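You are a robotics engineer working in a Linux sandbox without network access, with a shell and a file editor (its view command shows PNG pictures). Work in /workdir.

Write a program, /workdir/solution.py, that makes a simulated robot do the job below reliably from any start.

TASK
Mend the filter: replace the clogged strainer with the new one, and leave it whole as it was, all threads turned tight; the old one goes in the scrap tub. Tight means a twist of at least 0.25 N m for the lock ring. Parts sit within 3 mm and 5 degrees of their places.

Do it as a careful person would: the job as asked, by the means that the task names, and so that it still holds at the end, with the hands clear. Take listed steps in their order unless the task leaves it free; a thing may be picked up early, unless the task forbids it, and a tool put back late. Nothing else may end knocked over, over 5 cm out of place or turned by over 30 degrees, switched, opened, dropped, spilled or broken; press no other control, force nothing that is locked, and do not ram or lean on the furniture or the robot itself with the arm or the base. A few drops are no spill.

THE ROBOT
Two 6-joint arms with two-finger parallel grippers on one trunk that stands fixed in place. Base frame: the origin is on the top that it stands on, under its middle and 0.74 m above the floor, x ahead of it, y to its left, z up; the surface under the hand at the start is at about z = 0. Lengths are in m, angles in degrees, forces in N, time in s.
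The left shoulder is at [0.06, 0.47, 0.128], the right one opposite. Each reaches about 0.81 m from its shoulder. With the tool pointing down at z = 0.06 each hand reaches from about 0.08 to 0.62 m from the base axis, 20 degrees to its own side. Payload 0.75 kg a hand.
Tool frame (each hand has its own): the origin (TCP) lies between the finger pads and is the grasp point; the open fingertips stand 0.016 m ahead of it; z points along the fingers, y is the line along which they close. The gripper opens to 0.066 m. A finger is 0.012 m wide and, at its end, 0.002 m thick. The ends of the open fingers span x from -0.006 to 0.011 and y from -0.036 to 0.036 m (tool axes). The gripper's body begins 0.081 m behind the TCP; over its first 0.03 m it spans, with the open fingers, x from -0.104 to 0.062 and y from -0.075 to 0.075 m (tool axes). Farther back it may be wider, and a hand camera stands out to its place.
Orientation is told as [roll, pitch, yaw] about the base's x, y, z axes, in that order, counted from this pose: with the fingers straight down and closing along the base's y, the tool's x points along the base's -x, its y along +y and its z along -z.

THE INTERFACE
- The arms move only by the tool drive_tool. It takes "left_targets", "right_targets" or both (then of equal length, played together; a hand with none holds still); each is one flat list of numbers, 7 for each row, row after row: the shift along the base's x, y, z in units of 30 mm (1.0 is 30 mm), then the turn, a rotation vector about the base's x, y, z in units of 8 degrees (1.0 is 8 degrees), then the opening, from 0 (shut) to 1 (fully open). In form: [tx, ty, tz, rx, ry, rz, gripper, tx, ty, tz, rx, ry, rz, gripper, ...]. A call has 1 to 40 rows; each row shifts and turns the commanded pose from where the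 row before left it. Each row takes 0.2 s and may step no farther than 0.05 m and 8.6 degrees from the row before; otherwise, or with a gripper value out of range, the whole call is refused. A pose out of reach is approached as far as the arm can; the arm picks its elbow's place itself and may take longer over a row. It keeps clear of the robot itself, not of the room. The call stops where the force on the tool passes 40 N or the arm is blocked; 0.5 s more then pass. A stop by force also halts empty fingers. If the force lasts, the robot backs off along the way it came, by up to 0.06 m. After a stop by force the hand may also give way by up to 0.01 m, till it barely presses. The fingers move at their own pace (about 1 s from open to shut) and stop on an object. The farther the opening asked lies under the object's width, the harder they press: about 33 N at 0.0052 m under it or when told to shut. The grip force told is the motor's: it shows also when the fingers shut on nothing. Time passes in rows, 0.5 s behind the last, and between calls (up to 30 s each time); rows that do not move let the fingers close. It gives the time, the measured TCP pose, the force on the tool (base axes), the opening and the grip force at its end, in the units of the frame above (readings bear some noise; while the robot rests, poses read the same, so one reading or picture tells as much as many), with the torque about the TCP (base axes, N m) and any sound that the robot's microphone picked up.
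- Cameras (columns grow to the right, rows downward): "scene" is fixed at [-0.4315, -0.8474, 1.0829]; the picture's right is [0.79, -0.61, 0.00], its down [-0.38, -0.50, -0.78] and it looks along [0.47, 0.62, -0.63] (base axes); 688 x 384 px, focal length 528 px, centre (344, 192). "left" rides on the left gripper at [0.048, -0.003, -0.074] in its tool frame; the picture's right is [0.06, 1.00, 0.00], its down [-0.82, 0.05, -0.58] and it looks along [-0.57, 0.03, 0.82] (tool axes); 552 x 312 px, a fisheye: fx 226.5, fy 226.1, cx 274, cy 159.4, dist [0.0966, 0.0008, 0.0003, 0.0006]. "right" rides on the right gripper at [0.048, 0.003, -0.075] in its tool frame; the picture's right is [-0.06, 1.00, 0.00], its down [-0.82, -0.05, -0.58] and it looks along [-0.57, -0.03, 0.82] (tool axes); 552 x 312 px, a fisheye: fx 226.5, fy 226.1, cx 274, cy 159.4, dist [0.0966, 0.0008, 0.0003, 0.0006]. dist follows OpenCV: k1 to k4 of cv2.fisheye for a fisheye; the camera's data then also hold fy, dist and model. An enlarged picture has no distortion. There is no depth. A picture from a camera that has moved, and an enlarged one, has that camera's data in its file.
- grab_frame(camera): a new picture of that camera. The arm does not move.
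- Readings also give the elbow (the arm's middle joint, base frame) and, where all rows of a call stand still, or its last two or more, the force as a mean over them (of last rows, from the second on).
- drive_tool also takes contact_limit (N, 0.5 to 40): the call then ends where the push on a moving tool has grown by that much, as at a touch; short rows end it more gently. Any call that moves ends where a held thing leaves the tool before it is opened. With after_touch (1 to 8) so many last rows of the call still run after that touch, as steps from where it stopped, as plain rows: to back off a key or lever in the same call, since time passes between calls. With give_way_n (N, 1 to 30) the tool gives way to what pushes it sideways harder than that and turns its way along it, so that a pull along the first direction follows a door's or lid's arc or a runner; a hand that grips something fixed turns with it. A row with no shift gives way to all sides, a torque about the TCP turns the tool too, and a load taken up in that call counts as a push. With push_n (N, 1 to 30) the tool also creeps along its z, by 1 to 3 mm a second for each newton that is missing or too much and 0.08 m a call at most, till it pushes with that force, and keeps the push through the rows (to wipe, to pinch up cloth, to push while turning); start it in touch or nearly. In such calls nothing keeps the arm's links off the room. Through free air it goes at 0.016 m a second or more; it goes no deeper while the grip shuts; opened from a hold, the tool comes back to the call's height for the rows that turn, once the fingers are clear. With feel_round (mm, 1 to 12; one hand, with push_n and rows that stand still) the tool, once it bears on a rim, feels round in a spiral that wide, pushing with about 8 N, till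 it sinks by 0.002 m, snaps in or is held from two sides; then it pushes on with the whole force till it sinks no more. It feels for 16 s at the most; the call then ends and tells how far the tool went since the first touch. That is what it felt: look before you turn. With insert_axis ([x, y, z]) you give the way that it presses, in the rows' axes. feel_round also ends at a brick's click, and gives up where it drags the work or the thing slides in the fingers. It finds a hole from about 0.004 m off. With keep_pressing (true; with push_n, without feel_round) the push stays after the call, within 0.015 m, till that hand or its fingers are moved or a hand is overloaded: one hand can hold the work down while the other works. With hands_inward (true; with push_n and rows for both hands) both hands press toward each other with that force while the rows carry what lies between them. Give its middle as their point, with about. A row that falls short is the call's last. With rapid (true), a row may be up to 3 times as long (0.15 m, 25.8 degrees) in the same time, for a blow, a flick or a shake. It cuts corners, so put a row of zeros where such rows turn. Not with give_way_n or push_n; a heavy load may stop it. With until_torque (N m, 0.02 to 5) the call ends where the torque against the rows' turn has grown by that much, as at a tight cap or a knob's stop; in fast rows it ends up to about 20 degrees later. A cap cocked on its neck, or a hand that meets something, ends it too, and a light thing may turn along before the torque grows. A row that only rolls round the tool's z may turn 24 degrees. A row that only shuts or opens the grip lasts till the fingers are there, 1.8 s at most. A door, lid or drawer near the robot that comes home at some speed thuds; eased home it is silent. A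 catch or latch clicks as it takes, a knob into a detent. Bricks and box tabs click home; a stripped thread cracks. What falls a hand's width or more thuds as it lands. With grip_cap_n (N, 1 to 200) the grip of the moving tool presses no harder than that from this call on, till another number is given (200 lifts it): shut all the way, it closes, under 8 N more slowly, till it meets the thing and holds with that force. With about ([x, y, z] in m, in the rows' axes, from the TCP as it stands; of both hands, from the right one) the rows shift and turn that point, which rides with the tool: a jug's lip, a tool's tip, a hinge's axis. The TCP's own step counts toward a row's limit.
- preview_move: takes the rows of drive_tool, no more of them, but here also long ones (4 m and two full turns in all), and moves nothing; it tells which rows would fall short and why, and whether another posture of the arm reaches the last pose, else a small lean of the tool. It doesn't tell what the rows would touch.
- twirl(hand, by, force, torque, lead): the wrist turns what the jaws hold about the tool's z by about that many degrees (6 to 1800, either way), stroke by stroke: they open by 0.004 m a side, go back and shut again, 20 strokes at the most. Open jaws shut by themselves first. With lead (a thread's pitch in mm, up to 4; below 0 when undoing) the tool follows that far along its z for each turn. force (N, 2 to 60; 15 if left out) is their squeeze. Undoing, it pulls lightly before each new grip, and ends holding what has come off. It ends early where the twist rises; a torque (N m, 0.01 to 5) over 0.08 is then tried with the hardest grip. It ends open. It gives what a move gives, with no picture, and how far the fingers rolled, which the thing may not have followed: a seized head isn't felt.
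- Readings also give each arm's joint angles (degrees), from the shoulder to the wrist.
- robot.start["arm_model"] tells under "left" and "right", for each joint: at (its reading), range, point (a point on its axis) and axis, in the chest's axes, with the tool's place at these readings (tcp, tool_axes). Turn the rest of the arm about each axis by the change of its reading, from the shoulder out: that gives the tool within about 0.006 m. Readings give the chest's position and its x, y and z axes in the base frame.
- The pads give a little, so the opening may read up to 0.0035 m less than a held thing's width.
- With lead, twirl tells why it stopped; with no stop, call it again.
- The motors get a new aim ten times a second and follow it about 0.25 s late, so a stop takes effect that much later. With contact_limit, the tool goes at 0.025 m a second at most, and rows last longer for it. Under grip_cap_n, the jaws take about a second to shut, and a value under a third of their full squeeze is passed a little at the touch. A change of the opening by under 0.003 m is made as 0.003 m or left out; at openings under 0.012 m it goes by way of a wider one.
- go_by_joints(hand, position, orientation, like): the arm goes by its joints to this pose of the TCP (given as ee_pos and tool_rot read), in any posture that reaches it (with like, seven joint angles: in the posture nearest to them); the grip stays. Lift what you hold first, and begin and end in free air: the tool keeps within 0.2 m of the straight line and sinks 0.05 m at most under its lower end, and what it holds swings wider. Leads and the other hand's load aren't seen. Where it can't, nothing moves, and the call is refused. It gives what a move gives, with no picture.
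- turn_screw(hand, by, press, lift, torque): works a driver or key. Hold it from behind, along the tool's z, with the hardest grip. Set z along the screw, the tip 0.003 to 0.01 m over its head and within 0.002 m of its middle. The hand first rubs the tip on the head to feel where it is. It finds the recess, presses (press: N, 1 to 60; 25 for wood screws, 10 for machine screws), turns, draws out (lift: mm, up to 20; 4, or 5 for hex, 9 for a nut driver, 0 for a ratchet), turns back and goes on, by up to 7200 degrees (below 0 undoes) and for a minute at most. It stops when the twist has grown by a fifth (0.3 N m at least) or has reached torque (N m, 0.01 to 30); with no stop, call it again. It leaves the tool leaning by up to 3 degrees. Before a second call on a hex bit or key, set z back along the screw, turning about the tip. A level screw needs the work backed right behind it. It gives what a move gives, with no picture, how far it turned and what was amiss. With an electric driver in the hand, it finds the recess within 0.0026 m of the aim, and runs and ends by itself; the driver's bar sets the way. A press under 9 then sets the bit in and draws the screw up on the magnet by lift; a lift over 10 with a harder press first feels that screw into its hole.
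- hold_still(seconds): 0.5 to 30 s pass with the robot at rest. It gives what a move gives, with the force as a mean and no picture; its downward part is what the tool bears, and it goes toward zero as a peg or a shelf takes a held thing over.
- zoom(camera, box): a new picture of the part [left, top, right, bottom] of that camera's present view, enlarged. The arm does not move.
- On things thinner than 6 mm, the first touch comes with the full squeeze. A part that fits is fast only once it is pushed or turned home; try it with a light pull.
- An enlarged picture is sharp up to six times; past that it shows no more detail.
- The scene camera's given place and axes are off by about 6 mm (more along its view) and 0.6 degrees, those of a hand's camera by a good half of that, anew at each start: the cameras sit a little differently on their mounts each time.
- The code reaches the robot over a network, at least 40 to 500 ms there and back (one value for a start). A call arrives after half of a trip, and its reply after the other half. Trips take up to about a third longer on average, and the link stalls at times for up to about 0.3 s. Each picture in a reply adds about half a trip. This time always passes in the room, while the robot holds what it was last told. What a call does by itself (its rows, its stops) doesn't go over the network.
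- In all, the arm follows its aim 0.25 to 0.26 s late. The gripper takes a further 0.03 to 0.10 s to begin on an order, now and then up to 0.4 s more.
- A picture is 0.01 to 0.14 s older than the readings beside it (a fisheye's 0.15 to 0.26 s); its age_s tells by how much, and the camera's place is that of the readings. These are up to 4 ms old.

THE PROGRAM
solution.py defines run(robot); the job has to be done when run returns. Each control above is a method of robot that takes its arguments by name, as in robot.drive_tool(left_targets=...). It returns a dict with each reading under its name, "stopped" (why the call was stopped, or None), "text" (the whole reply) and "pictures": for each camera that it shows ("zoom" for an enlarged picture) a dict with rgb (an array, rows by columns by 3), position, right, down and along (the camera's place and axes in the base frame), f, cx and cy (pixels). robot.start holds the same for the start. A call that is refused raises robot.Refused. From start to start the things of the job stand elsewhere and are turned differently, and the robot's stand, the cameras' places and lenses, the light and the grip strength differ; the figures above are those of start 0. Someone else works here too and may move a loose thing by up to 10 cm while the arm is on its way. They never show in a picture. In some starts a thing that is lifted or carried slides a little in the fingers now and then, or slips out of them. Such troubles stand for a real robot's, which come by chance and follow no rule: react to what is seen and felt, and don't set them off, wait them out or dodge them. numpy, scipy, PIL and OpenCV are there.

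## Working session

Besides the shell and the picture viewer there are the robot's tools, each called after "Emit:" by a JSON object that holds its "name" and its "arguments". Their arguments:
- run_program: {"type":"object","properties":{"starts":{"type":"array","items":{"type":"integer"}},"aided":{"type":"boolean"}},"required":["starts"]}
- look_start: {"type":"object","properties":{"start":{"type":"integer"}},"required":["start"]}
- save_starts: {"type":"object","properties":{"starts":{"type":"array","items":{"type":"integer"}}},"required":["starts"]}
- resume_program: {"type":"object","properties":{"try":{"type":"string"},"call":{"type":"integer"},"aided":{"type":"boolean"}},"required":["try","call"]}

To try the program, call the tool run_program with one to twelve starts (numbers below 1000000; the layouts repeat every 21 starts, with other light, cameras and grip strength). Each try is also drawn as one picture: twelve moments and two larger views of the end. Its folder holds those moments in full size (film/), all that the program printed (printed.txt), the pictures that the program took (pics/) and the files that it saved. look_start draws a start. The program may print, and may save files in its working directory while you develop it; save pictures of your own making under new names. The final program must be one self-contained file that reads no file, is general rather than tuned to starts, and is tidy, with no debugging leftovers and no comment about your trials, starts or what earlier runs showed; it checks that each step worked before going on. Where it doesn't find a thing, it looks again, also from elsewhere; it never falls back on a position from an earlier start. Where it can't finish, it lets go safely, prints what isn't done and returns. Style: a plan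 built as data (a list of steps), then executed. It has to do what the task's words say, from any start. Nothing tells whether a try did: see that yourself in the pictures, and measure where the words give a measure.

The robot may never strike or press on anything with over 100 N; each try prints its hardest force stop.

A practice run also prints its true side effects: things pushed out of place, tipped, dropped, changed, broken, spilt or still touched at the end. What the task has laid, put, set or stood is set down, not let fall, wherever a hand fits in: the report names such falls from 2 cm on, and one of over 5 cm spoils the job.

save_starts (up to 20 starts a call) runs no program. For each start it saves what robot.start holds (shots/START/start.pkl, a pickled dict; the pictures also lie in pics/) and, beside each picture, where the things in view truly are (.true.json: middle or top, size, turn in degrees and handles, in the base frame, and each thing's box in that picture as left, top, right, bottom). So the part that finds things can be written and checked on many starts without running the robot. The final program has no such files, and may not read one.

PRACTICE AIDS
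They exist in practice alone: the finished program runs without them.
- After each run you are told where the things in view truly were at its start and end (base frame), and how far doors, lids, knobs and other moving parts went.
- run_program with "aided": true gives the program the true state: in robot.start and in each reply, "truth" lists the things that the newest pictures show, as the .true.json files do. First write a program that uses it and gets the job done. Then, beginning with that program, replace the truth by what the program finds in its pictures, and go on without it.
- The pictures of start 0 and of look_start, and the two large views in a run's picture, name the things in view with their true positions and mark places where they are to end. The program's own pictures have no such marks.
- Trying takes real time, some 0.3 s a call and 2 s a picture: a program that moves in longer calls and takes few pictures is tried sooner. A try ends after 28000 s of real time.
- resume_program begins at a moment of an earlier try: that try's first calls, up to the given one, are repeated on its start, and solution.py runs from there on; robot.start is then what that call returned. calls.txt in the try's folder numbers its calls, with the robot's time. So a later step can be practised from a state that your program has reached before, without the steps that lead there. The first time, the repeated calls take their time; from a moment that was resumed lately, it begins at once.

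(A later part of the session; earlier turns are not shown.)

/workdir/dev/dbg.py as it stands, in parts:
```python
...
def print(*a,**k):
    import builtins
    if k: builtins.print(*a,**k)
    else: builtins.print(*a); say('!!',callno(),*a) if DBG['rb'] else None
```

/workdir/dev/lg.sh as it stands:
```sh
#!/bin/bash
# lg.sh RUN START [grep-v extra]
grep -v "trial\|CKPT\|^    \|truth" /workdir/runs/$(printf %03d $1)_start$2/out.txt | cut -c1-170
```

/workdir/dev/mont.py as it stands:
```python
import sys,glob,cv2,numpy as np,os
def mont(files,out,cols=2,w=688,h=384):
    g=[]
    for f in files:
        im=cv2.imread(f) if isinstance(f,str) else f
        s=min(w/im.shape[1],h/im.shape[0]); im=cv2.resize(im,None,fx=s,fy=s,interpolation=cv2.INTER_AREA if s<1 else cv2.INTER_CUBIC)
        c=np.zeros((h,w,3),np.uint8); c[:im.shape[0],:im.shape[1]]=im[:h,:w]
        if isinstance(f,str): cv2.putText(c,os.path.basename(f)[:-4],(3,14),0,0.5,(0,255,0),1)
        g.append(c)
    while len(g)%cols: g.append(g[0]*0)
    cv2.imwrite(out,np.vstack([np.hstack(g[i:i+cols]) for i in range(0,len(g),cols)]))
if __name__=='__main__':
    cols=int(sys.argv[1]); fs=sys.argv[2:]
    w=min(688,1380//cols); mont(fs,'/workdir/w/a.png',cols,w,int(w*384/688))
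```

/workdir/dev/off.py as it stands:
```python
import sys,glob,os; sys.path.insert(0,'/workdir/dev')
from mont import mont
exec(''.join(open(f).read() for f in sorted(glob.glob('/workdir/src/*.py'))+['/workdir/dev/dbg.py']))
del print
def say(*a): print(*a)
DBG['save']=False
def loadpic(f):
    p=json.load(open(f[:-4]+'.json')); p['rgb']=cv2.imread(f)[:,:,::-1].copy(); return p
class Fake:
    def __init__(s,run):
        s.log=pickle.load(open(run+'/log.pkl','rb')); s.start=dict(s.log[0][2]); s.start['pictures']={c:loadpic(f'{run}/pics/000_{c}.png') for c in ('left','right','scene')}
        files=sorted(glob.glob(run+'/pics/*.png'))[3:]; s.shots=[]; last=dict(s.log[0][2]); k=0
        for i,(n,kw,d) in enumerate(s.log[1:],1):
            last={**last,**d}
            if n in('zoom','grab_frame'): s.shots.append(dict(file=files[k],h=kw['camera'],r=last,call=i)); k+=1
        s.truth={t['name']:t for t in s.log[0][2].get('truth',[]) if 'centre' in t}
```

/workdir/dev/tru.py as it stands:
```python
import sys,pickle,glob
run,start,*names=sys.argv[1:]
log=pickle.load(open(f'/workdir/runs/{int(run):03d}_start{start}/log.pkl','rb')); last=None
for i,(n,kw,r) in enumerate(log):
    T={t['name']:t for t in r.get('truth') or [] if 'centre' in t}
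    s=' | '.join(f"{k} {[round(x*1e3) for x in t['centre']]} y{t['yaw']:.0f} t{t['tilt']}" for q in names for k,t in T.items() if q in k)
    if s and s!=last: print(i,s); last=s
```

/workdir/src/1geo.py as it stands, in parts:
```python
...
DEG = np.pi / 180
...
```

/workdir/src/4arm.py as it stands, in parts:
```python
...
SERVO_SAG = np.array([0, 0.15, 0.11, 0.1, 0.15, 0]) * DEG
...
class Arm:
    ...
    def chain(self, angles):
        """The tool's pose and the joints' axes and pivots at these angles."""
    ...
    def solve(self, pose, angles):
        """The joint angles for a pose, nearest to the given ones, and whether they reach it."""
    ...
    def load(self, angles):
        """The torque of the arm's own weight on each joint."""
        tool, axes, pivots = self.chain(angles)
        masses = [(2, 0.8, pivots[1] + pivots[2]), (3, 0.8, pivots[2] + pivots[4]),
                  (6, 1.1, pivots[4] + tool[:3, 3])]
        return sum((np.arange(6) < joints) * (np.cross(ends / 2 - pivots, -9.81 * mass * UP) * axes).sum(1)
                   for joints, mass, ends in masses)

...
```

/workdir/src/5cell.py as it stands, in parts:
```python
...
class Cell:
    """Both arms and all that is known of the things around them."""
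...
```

```bash
cd /workdir; dev/lg.sh 21 0 | sed -n '1,400p' | grep -n "" | sed -n '44,100p' | cut -d: -f2-; grep -n "" runs/021_start0/calls.txt | sed -n '140,175p' | cut -c1-120
```

```text
[107] gripped, ring 107.4 left p [137.7  22.3 131.5] miss [ 0.3 -0.2  2. ] [-0.4  0.1 -0.1] F [-0.6 -0.9 -1.3] T [-0.07  0.02  0.04] o 58.3
[108] turned 86 left p [137.9  23.3 132.3] miss [0.3 1.  0.2] [ 0.2  0.1 -0.3] F [ 0.4 -2.4 -0.7] T [ 0.07 -0.21 -0.08] o 58.3
  fit28 c111 L canister 0.76  [ 0.2  0.  -0.1] [-0.1  0. ] 0.6s
[114] gripped, ring 108.2 left p [137.5  22.8 128.7] miss [ 0.2  0.4 -1.6] [ 0.3 -0.   0.3] F [-1.2  1.8 -0.1] T [-0.06  0.01 -0.04] o 57.9
[115] turned 86 left p [137.1  23.1 129.5] miss [-0.4  0.3  0.1] [ 0.2  0.3 -0.2] F [-0.6 -2.2  0.1] T [ 0.15  0.1  -0.09] o 57.9
  fit29 c118 L canister 0.77  [0.1 0.2 0. ] [-0. -0.] 0.6s
[121] gripped, ring 109.0 left p [136.3  22.7 131. ] miss [-1.   0.2 -0.1] [ 0.1 -0.2 -0.5] F [ 1.5 -3.  -0. ] T [ 0.05 -0.06  0.04] o 58.1
[122] turned 86 left p [136.4  22.2 131.7] miss [ 0.1 -0.5  0. ] [-0.2 -0.  -0.3] F [ 1.7 -1.5 -6.3] T [ 0.11  0.15 -0.06] o 58.1
  fit30 c125 L canister 0.75  [ 0.1 -0.2 -0.1] [-0.1 -0. ] 0.6s
[128] gripped, ring 109.8 left p [137.1  22.4 132.8] miss [-0.1  0.1  1. ] [-0.1 -0.1 -0.1] F [-0.3 -4.9  0.2] T [ 0.18 -0.05 -0.02] o 58.7
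[129] turned 86 left p [136.7  22.7 133.5] miss [-0.4  0.3 -0. ] [-0.1 -0.  -0.2] F [-0.6  3.3 -9.7] T [ 0.04 -0.19 -0.11] o 58.7
  fit31 c132 L canister 0.75  [ 0.1  0.4 -0. ] [-0.1 -0. ] 0.5s
[135] gripped, ring 110.5 left p [136.3  22.7 132.9] miss [-0.8  0.2  0.4] [-0.  -0.1 -0.4] F [-0.4  4.2 -0.2] T [0.18 0.02 0.04] o 58.5
[136] turned 86 left p [136.1  22.  133.5] miss [-0.2 -0.7 -0.1] [-0.  -0.1 -0.2] F [ 1.   0.8 -0.5] T [ 0.09 -0.01 -0.06] o 58.3
  fit32 c139 L canister 0.73  [-0.2  0.1 -0.1] [-0.  0.] 0.6s
[141] gripped, ring 110.5 left p [137.3  22.9 132.6] miss [0.  0.3 0.1] [-0.3  0.  -0.3] F [ 0.4 -5.4  0.2] T [ 0.03 -0.04 -0.01] o 58.1
[142] turned 86 left p [138.2  22.1 137.4] miss [ 0.9 -0.8  4. ] [-0.8 -0.2 -0.1] F [-0.2 -2.8 -1. ] T [ 0.   -0.02 -0.02] o 58.1
  fit33 c145 L canister 0.68  [-0.1  0.3 -0.2] [-0.1  0.1] 1.7s
[148] gripped, ring 110.2 left p [137.4  22.9 132.4] miss [-0.1  0.4  0.2] [-0.1  0.1 -0.4] F [ 0.7 -6.4  0. ] T [ 0.37 -0.05 -0.02] o 57.9
   # 149 drive_tool stopped in row 15 (left hand): the held thing left the tool; the commanded pose is now the measured one ['stopped in row 15 (left hand): the held thin
[149] turned 74 left p [121.1   9.7 141.7] miss [-16.3 -13.2   8.6] [ -4.    0.5 -11.9] F [-0.1 -0.3 -0.5] T [0.05 0.02 0.04] o 0.0
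!! 150 Trying to undo the ring and take off the lid with the magnet: the left arm was stopped: stopped in row 15 (left hand): the held thing left the tool; the commanded 
   # 158 drive_tool None ["right hand out of reach, approached as far as the arm can: row 15 (row 15: the arm can't take that pose from this posture; short by 0.007 m and
  fit34 c160 L canister 0.09 FAIL [0. 0. 0.] [0. 0.] 1.4s
  fit35 c162 L canister 0.71  [-24.8 -10.1  -6.7] [0. 0.] 1.9s
  fit36 c164 L tub 1.00  [-0.8  0.7  0.4] [-0. -0.] 0.1s
   # 166 drive_tool None ['right hand out of reach, approached as far as the arm can: row 16 (row 16: joint 5 at its end (1 is at the shoulder); short by 0.007 m and 1.0 
  fit37 c167 R board 0.93  [ 0.5 -0.2  0. ] [0.  0.1] 0.1s
   # 168 drive_tool None ['right hand out of reach, approached as far as the arm can: row 1 (row 1: joint 5 at its end (1 is at the shoulder); short by 0.01 m and 2.0 deg
  fit38 c169 R new strainer 0.93  [-0.1 -0.3 -0.2] [-0.  0.] 0.1s
   # 171 drive_tool stopped in row 18 (right hand): the force on the tool passed its limit at 49 N (the readings are from after the stop); the commanded pose is now the m
!! 171 Trying to undo the ring and take off the lid with the magnet: the right arm was stopped: stopped in row 18 (right hand): the force on the tool passed its limit at 
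   # 172 hold_still None ['stops so far: 1, the hardest at 49 N']
   # 173 drive_tool None ['stops so far: 1, the hardest at 49 N']
   # 174 drive_tool None ['stops so far: 1, the hardest at 49 N']
   # 175 hold_still None ['stops so far: 1, the hardest at 49 N']
   # 176 drive_tool None ['stops so far: 1, the hardest at 49 N']
   # 177 drive_tool None ['stops so far: 1, the hardest at 49 N']
   # 178 drive_tool None ['stops so far: 1, the hardest at 49 N']
  fit39 c179 L canister 0.74  [-0.6 -0.2 -0.5] [-0.  -0.1] 0.5s
   # 180 drive_tool None ['stops so far: 1, the hardest at 49 N']
  fit40 c181 L tub 1.00  [0.1 0.  0.2] [-0. -0.] 0.1s
   # 182 drive_tool None ['stops so far: 1, the hardest at 49 N']
   # 183 drive_tool None ['stops so far: 1, the hardest at 49 N']
  fit41 c184 R board 0.88  [ 0.1 -0.3  0.1] [ 0.1 -0. ] 0.1s
   # 185 drive_tool None ['stops so far: 1, the hardest at 49 N']
  fit42 c186 R new strainer 0.02 FAIL [0. 0. 0.] [0. 0.] 0.3s
  fit43 c188 R new strainer 0.94  [ -0.   -6.8 -10. ] [ 0.4 -0. ] 0.2s
   # 189 drive_tool None ['stops so far: 1, the hardest at 49 N']
   # 190 drive_tool None ['stops so far: 1, the hardest at 49 N']
   # 191 drive_tool None ['stops so far: 1, the hardest at 49 N']
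   # 192 drive_tool None ['stops so far: 1, the hardest at 49 N']
  fit44 c193 R canister 0.71  [-1.1  1.1  1. ] [-0.  -0.3] 1.3s
   # 194 drive_tool None ['stops so far: 1, the hardest at 49 N']
  fit45 c195 R canister 0.72  [-0.1  0.2  0.3] [ 0. -0.] 1.4s
   # 196 drive_tool None ['stops so far: 1, the hardest at 49 N']
   # 197 drive_tool None ['stops so far: 1, the hardest at 49 N']
140:140 257.7 s drive_tool
141:141 259.3 s drive_tool
142:142 263.6 s drive_tool
143:143 264.8 s drive_tool
144:144 269.1 s drive_tool
145:145 269.2 s zoom
146:146 272.4 s drive_tool
147:147 273.6 s drive_tool
148:148 275.2 s drive_tool
149:149 279.1 s drive_tool
150:150 280.8 s drive_tool
151:151 282.4 s hold_still
152:152 283.3 s drive_tool
153:153 289.8 s drive_tool
154:154 294.8 s drive_tool
155:155 296.4 s hold_still
156:156 297.5 s drive_tool
157:157 299.4 s drive_tool
158:158 304.5 s drive_tool
159:159 306.8 s drive_tool
160:160 307.0 s zoom
161:161 308.6 s grab_frame
162:162 309.1 s zoom
163:163 312.2 s drive_tool
164:164 312.4 s zoom
165:165 314.8 s drive_tool
166:166 318.7 s drive_tool
167:167 318.9 s zoom
168:168 320.0 s drive_tool
169:169 320.2 s zoom
170:170 323.2 s drive_tool
171:171 328.2 s drive_tool
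172:172 329.9 s hold_still
173:173 330.8 s drive_tool
174:174 331.9 s drive_tool
175:175 333.6 s hold_still
```

View /workdir/runs/021_start0/film.png

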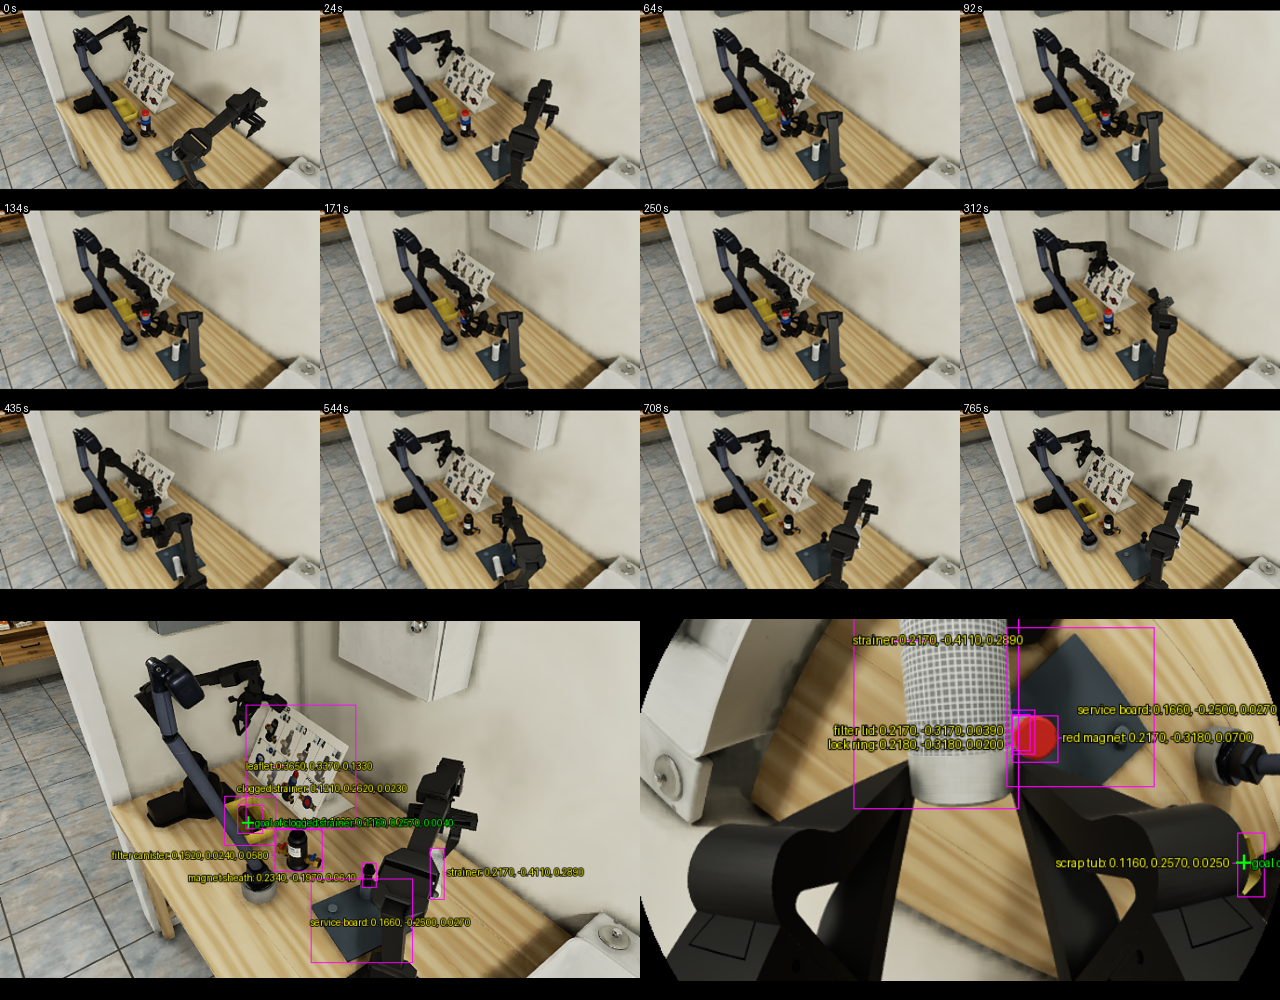

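```bash
cd /workdir; sed -i "s/extra=\[l for l in r\['text'\].split('\\\\n') if not l.startswith((/extra=[l for l in r['text'].split('\\\\n') if not l.startswith(('stops so far','stopped in',/" dev/dbg.py; cat > dev/sv.py <<'E'
import sys; sys.path.insert(0,'/workdir/dev')
from off import *
run,start,a,b=map(int,sys.argv[1:5]); d=f'/workdir/runs/{run:03d}_start{start}'
F=Fake(d); C=Cell(F)
for s in pickle.load(open(d+'/servo.pkl','rb')):
    if a<=s['n']<=b:
        A=C.arms[s['side']]; P=A.chain(s['angles'])[0]; q=A.solve(s['aim'],s['angles'])[0]; st=(q+SERVO_SAG*A.load(s['angles'])-s['angles'])/DEG
        print(s['n'],s['side'][0],(P[:3,3]*1e3).round(1),'q',(s['angles']/DEG).round(1),'strain',st.round(2),'F',s['F'].round(1),'o',round(s['opening']*1e3,1),'STOP' if s['stopped'] else '')
E
python3 dev/sv.py 21 0 120 152; python3 dev/tru.py 21 0 canister ring | sed -n '22,60p'
```

```text
120 l [137.2  26.3 129.2] q [81.4 20.8 80.5 -2.9 80.5 67.4] strain [ 0.29 -0.88  0.11 -0.09  0.07  0.02] F [ 0.5 -3.3 -0.2] o 66.0 
121 l [137.3  26.8 129.2] q [81.4 20.8 80.5 -3.  80.6 67.3] strain [ 0.29 -0.85  0.05 -0.04  0.01  0.12] F [ 1.5 -3.  -0. ] o 58.1 
122 l [137.4  26.3 129.9] q [ 81.4  20.7  80.6  -3.   80.4 153.3] strain [ 0.22 -0.83 -0.69 -0.1   0.34  0.54] F [ 1.7 -1.5 -6.3] o 58.1 
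123 l [137.3  26.1 131.7] q [ 81.4  20.5  80.5  -3.   80.4 153.4] strain [ 0.21 -0.65 -0.62 -0.1   0.31  0.43] F [ 0.5 -1.2 -3.2] o 66.0 
124 l [138.9  24.8 130.9] q [81.1 20.9 79.9 -2.7 80.7 67.2] strain [-0.22  0.43 -0.32 -0.16  0.06  0.02] F [ 0.   2.5 -0.2] o 66.0 
126 l [137.5  25.5 131. ] q [81.4 20.9 80.  -2.9 80.9 67.6] strain [ 0.37 -0.98  0.47 -0.11 -0.2   0.24] F [ 1.  -3.7 -0.2] o 66.0 
127 l [137.5  25.3 131.1] q [81.4 20.9 80.  -2.9 80.9 67.6] strain [-0.32 -1.04  0.75 -0.15 -0.3   0.26] F [-0.2 -5.5  0.8] o 66.0 
128 l [138.   26.4 131.1] q [81.3 20.7 80.3 -2.9 80.8 67.6] strain [-0.23 -0.84  0.45 -0.15 -0.19  0.24] F [-0.3 -4.9  0.2] o 58.7 
129 l [137.7  26.8 131.7] q [ 81.3  20.5  80.5  -2.8  80.6 153.7] strain [-0.37 -0.86 -0.86 -0.08  0.06  0.45] F [-0.6  3.3 -9.7] o 58.7 
130 l [138.1  25.4 134. ] q [ 81.3  20.2  80.4  -2.8  80.2 153.7] strain [-0.34 -0.6  -0.81 -0.08  0.42  0.46] F [-0.2  0.4 -3.7] o 66.0 
131 l [138.2  23.7 130.5] q [81.3 21.  79.9 -2.7 80.4 67.6] strain [-0.33  0.42 -0.33 -0.17  0.19 -0.34] F [-0.4  1.6 -0.1] o 66.0 
133 l [137.8  28.7 130.5] q [81.2 20.5 80.7 -2.7 80.9 67.4] strain [-0.28 -0.82  0.36 -0.28  0.11 -0.09] F [ 0.  -3.9  0.8] o 66.0 
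134 l [137.4  27.4 131. ] q [81.4 20.6 80.5 -3.  80.8 67.3] strain [ 0.38  0.63 -0.54 -0.13  0.09 -0.02] F [-1.   5.  -0.9] o 66.0 
135 l [137.3  26.9 131.1] q [81.4 20.6 80.4 -2.9 80.8 67.3] strain [ 0.38  0.6  -0.47 -0.17  0.14 -0.02] F [-0.4  4.2 -0.2] o 58.5 
136 l [137.1  26.1 131.7] q [ 81.5  20.7  80.2  -3.   80.8 153.6] strain [ 0.28  0.03 -0.4  -0.03  0.2   0.26] F [ 1.   0.8 -0.5] o 58.3 
137 l [137.4  25.1 131.9] q [ 81.5  20.6  80.2  -3.1  80.5 153.6] strain [ 0.28  0.08 -0.43  0.02  0.54  0.24] F [ 0.6 -0.4  0. ] o 66.0 
138 l [137.2  27.  129.6] q [81.3 21.  80.1 -2.8 81.2 67.8] strain [-0.33  0.35  0.19 -0.14 -0.17 -0.58] F [-0.1  2.9  0.1] o 66.0 
140 l [137.9  27.  130.5] q [81.3 20.6 80.5 -2.8 80.6 67.3] strain [-0.37 -0.87  0.43 -0.13  0.07 -0.02] F [ 0.5 -5.9  0.8] o 66.0 
141 l [138.3  27.  130.9] q [81.2 20.5 80.6 -2.7 80.4 67.2] strain [-0.28 -0.74  0.31 -0.2   0.24  0.08] F [ 0.4 -5.4  0.2] o 58.1 
142 l [139.1  26.2 135.5] q [ 81.2  19.9  80.7  -2.8  80.1 153.4] strain [-0.17 -0.46 -0.22 -0.13  0.44  0.14] F [-0.2 -2.8 -1. ] o 58.1 
143 l [139.1  26.2 135.7] q [ 81.2  19.9  80.6  -2.8  80.1 153.5] strain [-0.17 -0.46 -0.19 -0.13  0.4   0.04] F [ 0.1 -2.2 -0.8] o 66.0 
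144 l [137.6  25.9 131. ] q [81.4 20.7 80.3 -2.9 80.6 67.5] strain [ 0.22  0.58 -0.42  0.02  0.33 -0.51] F [-0.5  2.  -0.1] o 66.0 
146 l [138.2  27.5 130.4] q [81.2 21.  80.  -2.8 81.5 67.1] strain [-0.39  0.47 -0.3   0.01 -0.11 -0.07] F [-1.5  4.3 -1. ] o 66.0 
147 l [138.4  27.  130.8] q [81.2 21.  80.  -2.7 81.3 67. ] strain [-0.34 -1.02  0.78 -0.07 -0.43  0.49] F [ 0.1 -5.6  0.3] o 66.0 
148 l [138.4  27.  130.8] q [81.1 20.7 80.3 -2.7 80.9 67. ] strain [-0.33 -0.81  0.45 -0.09  0.    0.5 ] F [ 0.7 -6.4  0. ] o 57.9 
149 l [121.8  13.9 139.3] q [ 82.8  19.8  80.1  -1.1  78.1 142.8] strain [-1.99 -0.26  1.15 -1.54  2.19 11.03] F [-0.1 -0.3 -0.5] o 0.0 STOP
150 l [121.7  13.9 139.4] q [ 82.8  19.8  80.   -1.1  78.1 142.8] strain [-0.01  0.01  0.01  0.   -0.02 -0.01] F [ 0.1  0.9 -0.5] o 66.0 
151 l [121.7  13.8 139.4] q [ 82.8  19.8  80.   -1.1  78.2 142.8] strain [-0.01 -0.01  0.04  0.   -0.03 -0.01] F [ 0.1  0.6 -0.5] o 66.0 
152 l [121.7  13.8 139.5] q [ 82.8  19.8  80.   -1.1  78.2 142.8] strain [-0.01 -0.01  0.05  0.   -0.04 -0.01] F [-0.   1.1 -0.4] o 66.0 
131 filter canister [129, 21, 58] y-77 t0 | lock ring [129, 21, 121] y-130 t0
136 filter canister [129, 21, 58] y-77 t0 | lock ring [129, 21, 122] y-44 t0
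137 filter canister [129, 21, 58] y-77 t0 | lock ring [129, 21, 121] y-44 t0
141 filter canister [129, 21, 58] y-77 t0 | lock ring [129, 22, 122] y-44 t0
142 filter canister [129, 21, 58] y-77 t0 | lock ring [130, 20, 126] y42 t1
143 filter canister [129, 21, 58] y-77 t0 | lock ring [129, 21, 121] y42 t0
148 filter canister [129, 21, 58] y-77 t0 | lock ring [129, 22, 121] y42 t0
149 filter canister [137, 24, 64] y-78 t11 | lock ring [135, 36, 126] y4 t11
150 filter canister [138, 24, 64] y-78 t11 | lock ring [135, 36, 126] y5 t11
153 filter canister [138, 26, 61] y-77 t5 | lock ring [138, 31, 124] y6 t5
156 filter canister [139, 17, 58] y-79 t0 | lock ring [139, 17, 121] y5 t0
157 filter canister [142, 15, 58] y-74 t0 | lock ring [142, 15, 121] y9 t0
158 filter canister [150, 23, 58] y-64 t0 | lock ring [150, 23, 121] y19 t0
205 filter canister [150, 23, 58] y-64 t0 | lock ring [150, 24, 121] y19 t0
207 filter canister [150, 24, 58] y-64 t0 | lock ring [150, 24, 121] y19 t0
222 filter canister [150, 24, 58] y-64 t0 | lock ring [150, 24, 123] y154 t1
223 filter canister [150, 24, 58] y-64 t0 | lock ring [150, 24, 121] y154 t0
228 filter canister [150, 24, 58] y-64 t0 | lock ring [150, 24, 121] y153 t0
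229 filter canister [150, 24, 58] y-64 t0 | lock ring [151, 23, 124] y-70 t1
230 filter canister [150, 24, 58] y-64 t0 | lock ring [151, 24, 121] y-71 t0
249 filter canister [150, 24, 58] y-64 t0 | lock ring [151, 23, 144] y-71 t1
251 filter canister [150, 24, 58] y-64 t0 | lock ring [149, 24, 221] y-71 t1
252 filter canister [150, 24, 58] y-64 t0 | lock ring [216, -320, 132] y-109 t1
254 filter canister [150, 24, 58] y-64 t0 | lock ring [217, -318, 118] y-110 t1
255 filter canister [150, 24, 58] y-64 t0 | lock ring [217, -317, 122] y-110 t0
256 filter canister [150, 24, 58] y-64 t0 | lock ring [217, -316, 120] y-109 t1
257 filter canister [150, 24, 58] y-64 t0 | lock ring [217, -317, 121] y-109 t0
259 filter canister [150, 24, 58] y-64 t0 | lock ring [215, -317, 105] y-109 t1
261 filter canister [150, 24, 58] y-64 t0 | lock ring [217, -317, 108] y-109 t0
262 filter canister [150, 24, 58] y-64 t0 | lock ring [215, -317, 87] y-109 t1
264 filter canister [150, 24, 58] y-64 t0 | lock ring [216, -316, 91] y-109 t0
265 filter canister [150, 24, 58] y-64 t0 | lock ring [216, -318, 76] y-109 t1
267 filter canister [150, 24, 58] y-64 t0 | lock ring [218, -318, 80] y-109 t0
268 filter canister [150, 24, 58] y-64 t0 | lock ring [216, -318, 70] y-109 t1
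269 filter canister [150, 24, 58] y-64 t0 | lock ring [216, -318, 69] y-109 t1
270 filter canister [150, 24, 58] y-64 t0 | lock ring [217, -317, 73] y-109 t0
271 filter canister [150, 24, 58] y-64 t0 | lock ring [218, -318, 20] y-110 t0
324 filter canister [151, 24, 58] y-64 t0 | lock ring [218, -318, 20] y-110 t0
325 filter canister [150, 24, 58] y-64 t0 | lock ring [218, -318, 20] y-110 t0
```

```bash
cd /workdir && wc -l src/*.py dev/*.py
```

```text
   141 src/1geo.py
   132 src/2shapes.py
    25 src/2zparts.py
   286 src/3sight.py
   258 src/4arm.py
   190 src/5cell.py
   486 src/6job.py
     3 dev/all.py
   101 dev/base.py
    87 dev/dbg.py
    21 dev/e1.py
    22 dev/e10.py
    25 dev/e11.py
    26 dev/e12.py
    24 dev/e13.py
    23 dev/e2.py
    24 dev/e3.py
    20 dev/e4.py
    19 dev/e5.py
    24 dev/e6.py
    10 dev/e7.py
    16 dev/e8.py
    17 dev/e9.py
    10 dev/f.py
    16 dev/full.py
     5 dev/m.py
    14 dev/mont.py
    16 dev/off.py
    65 dev/shapes.py
    56 dev/shp.py
    47 dev/shp6.py
     8 dev/sv.py
     7 dev/tru.py
   123 dev/vis.py
  2347 total
```

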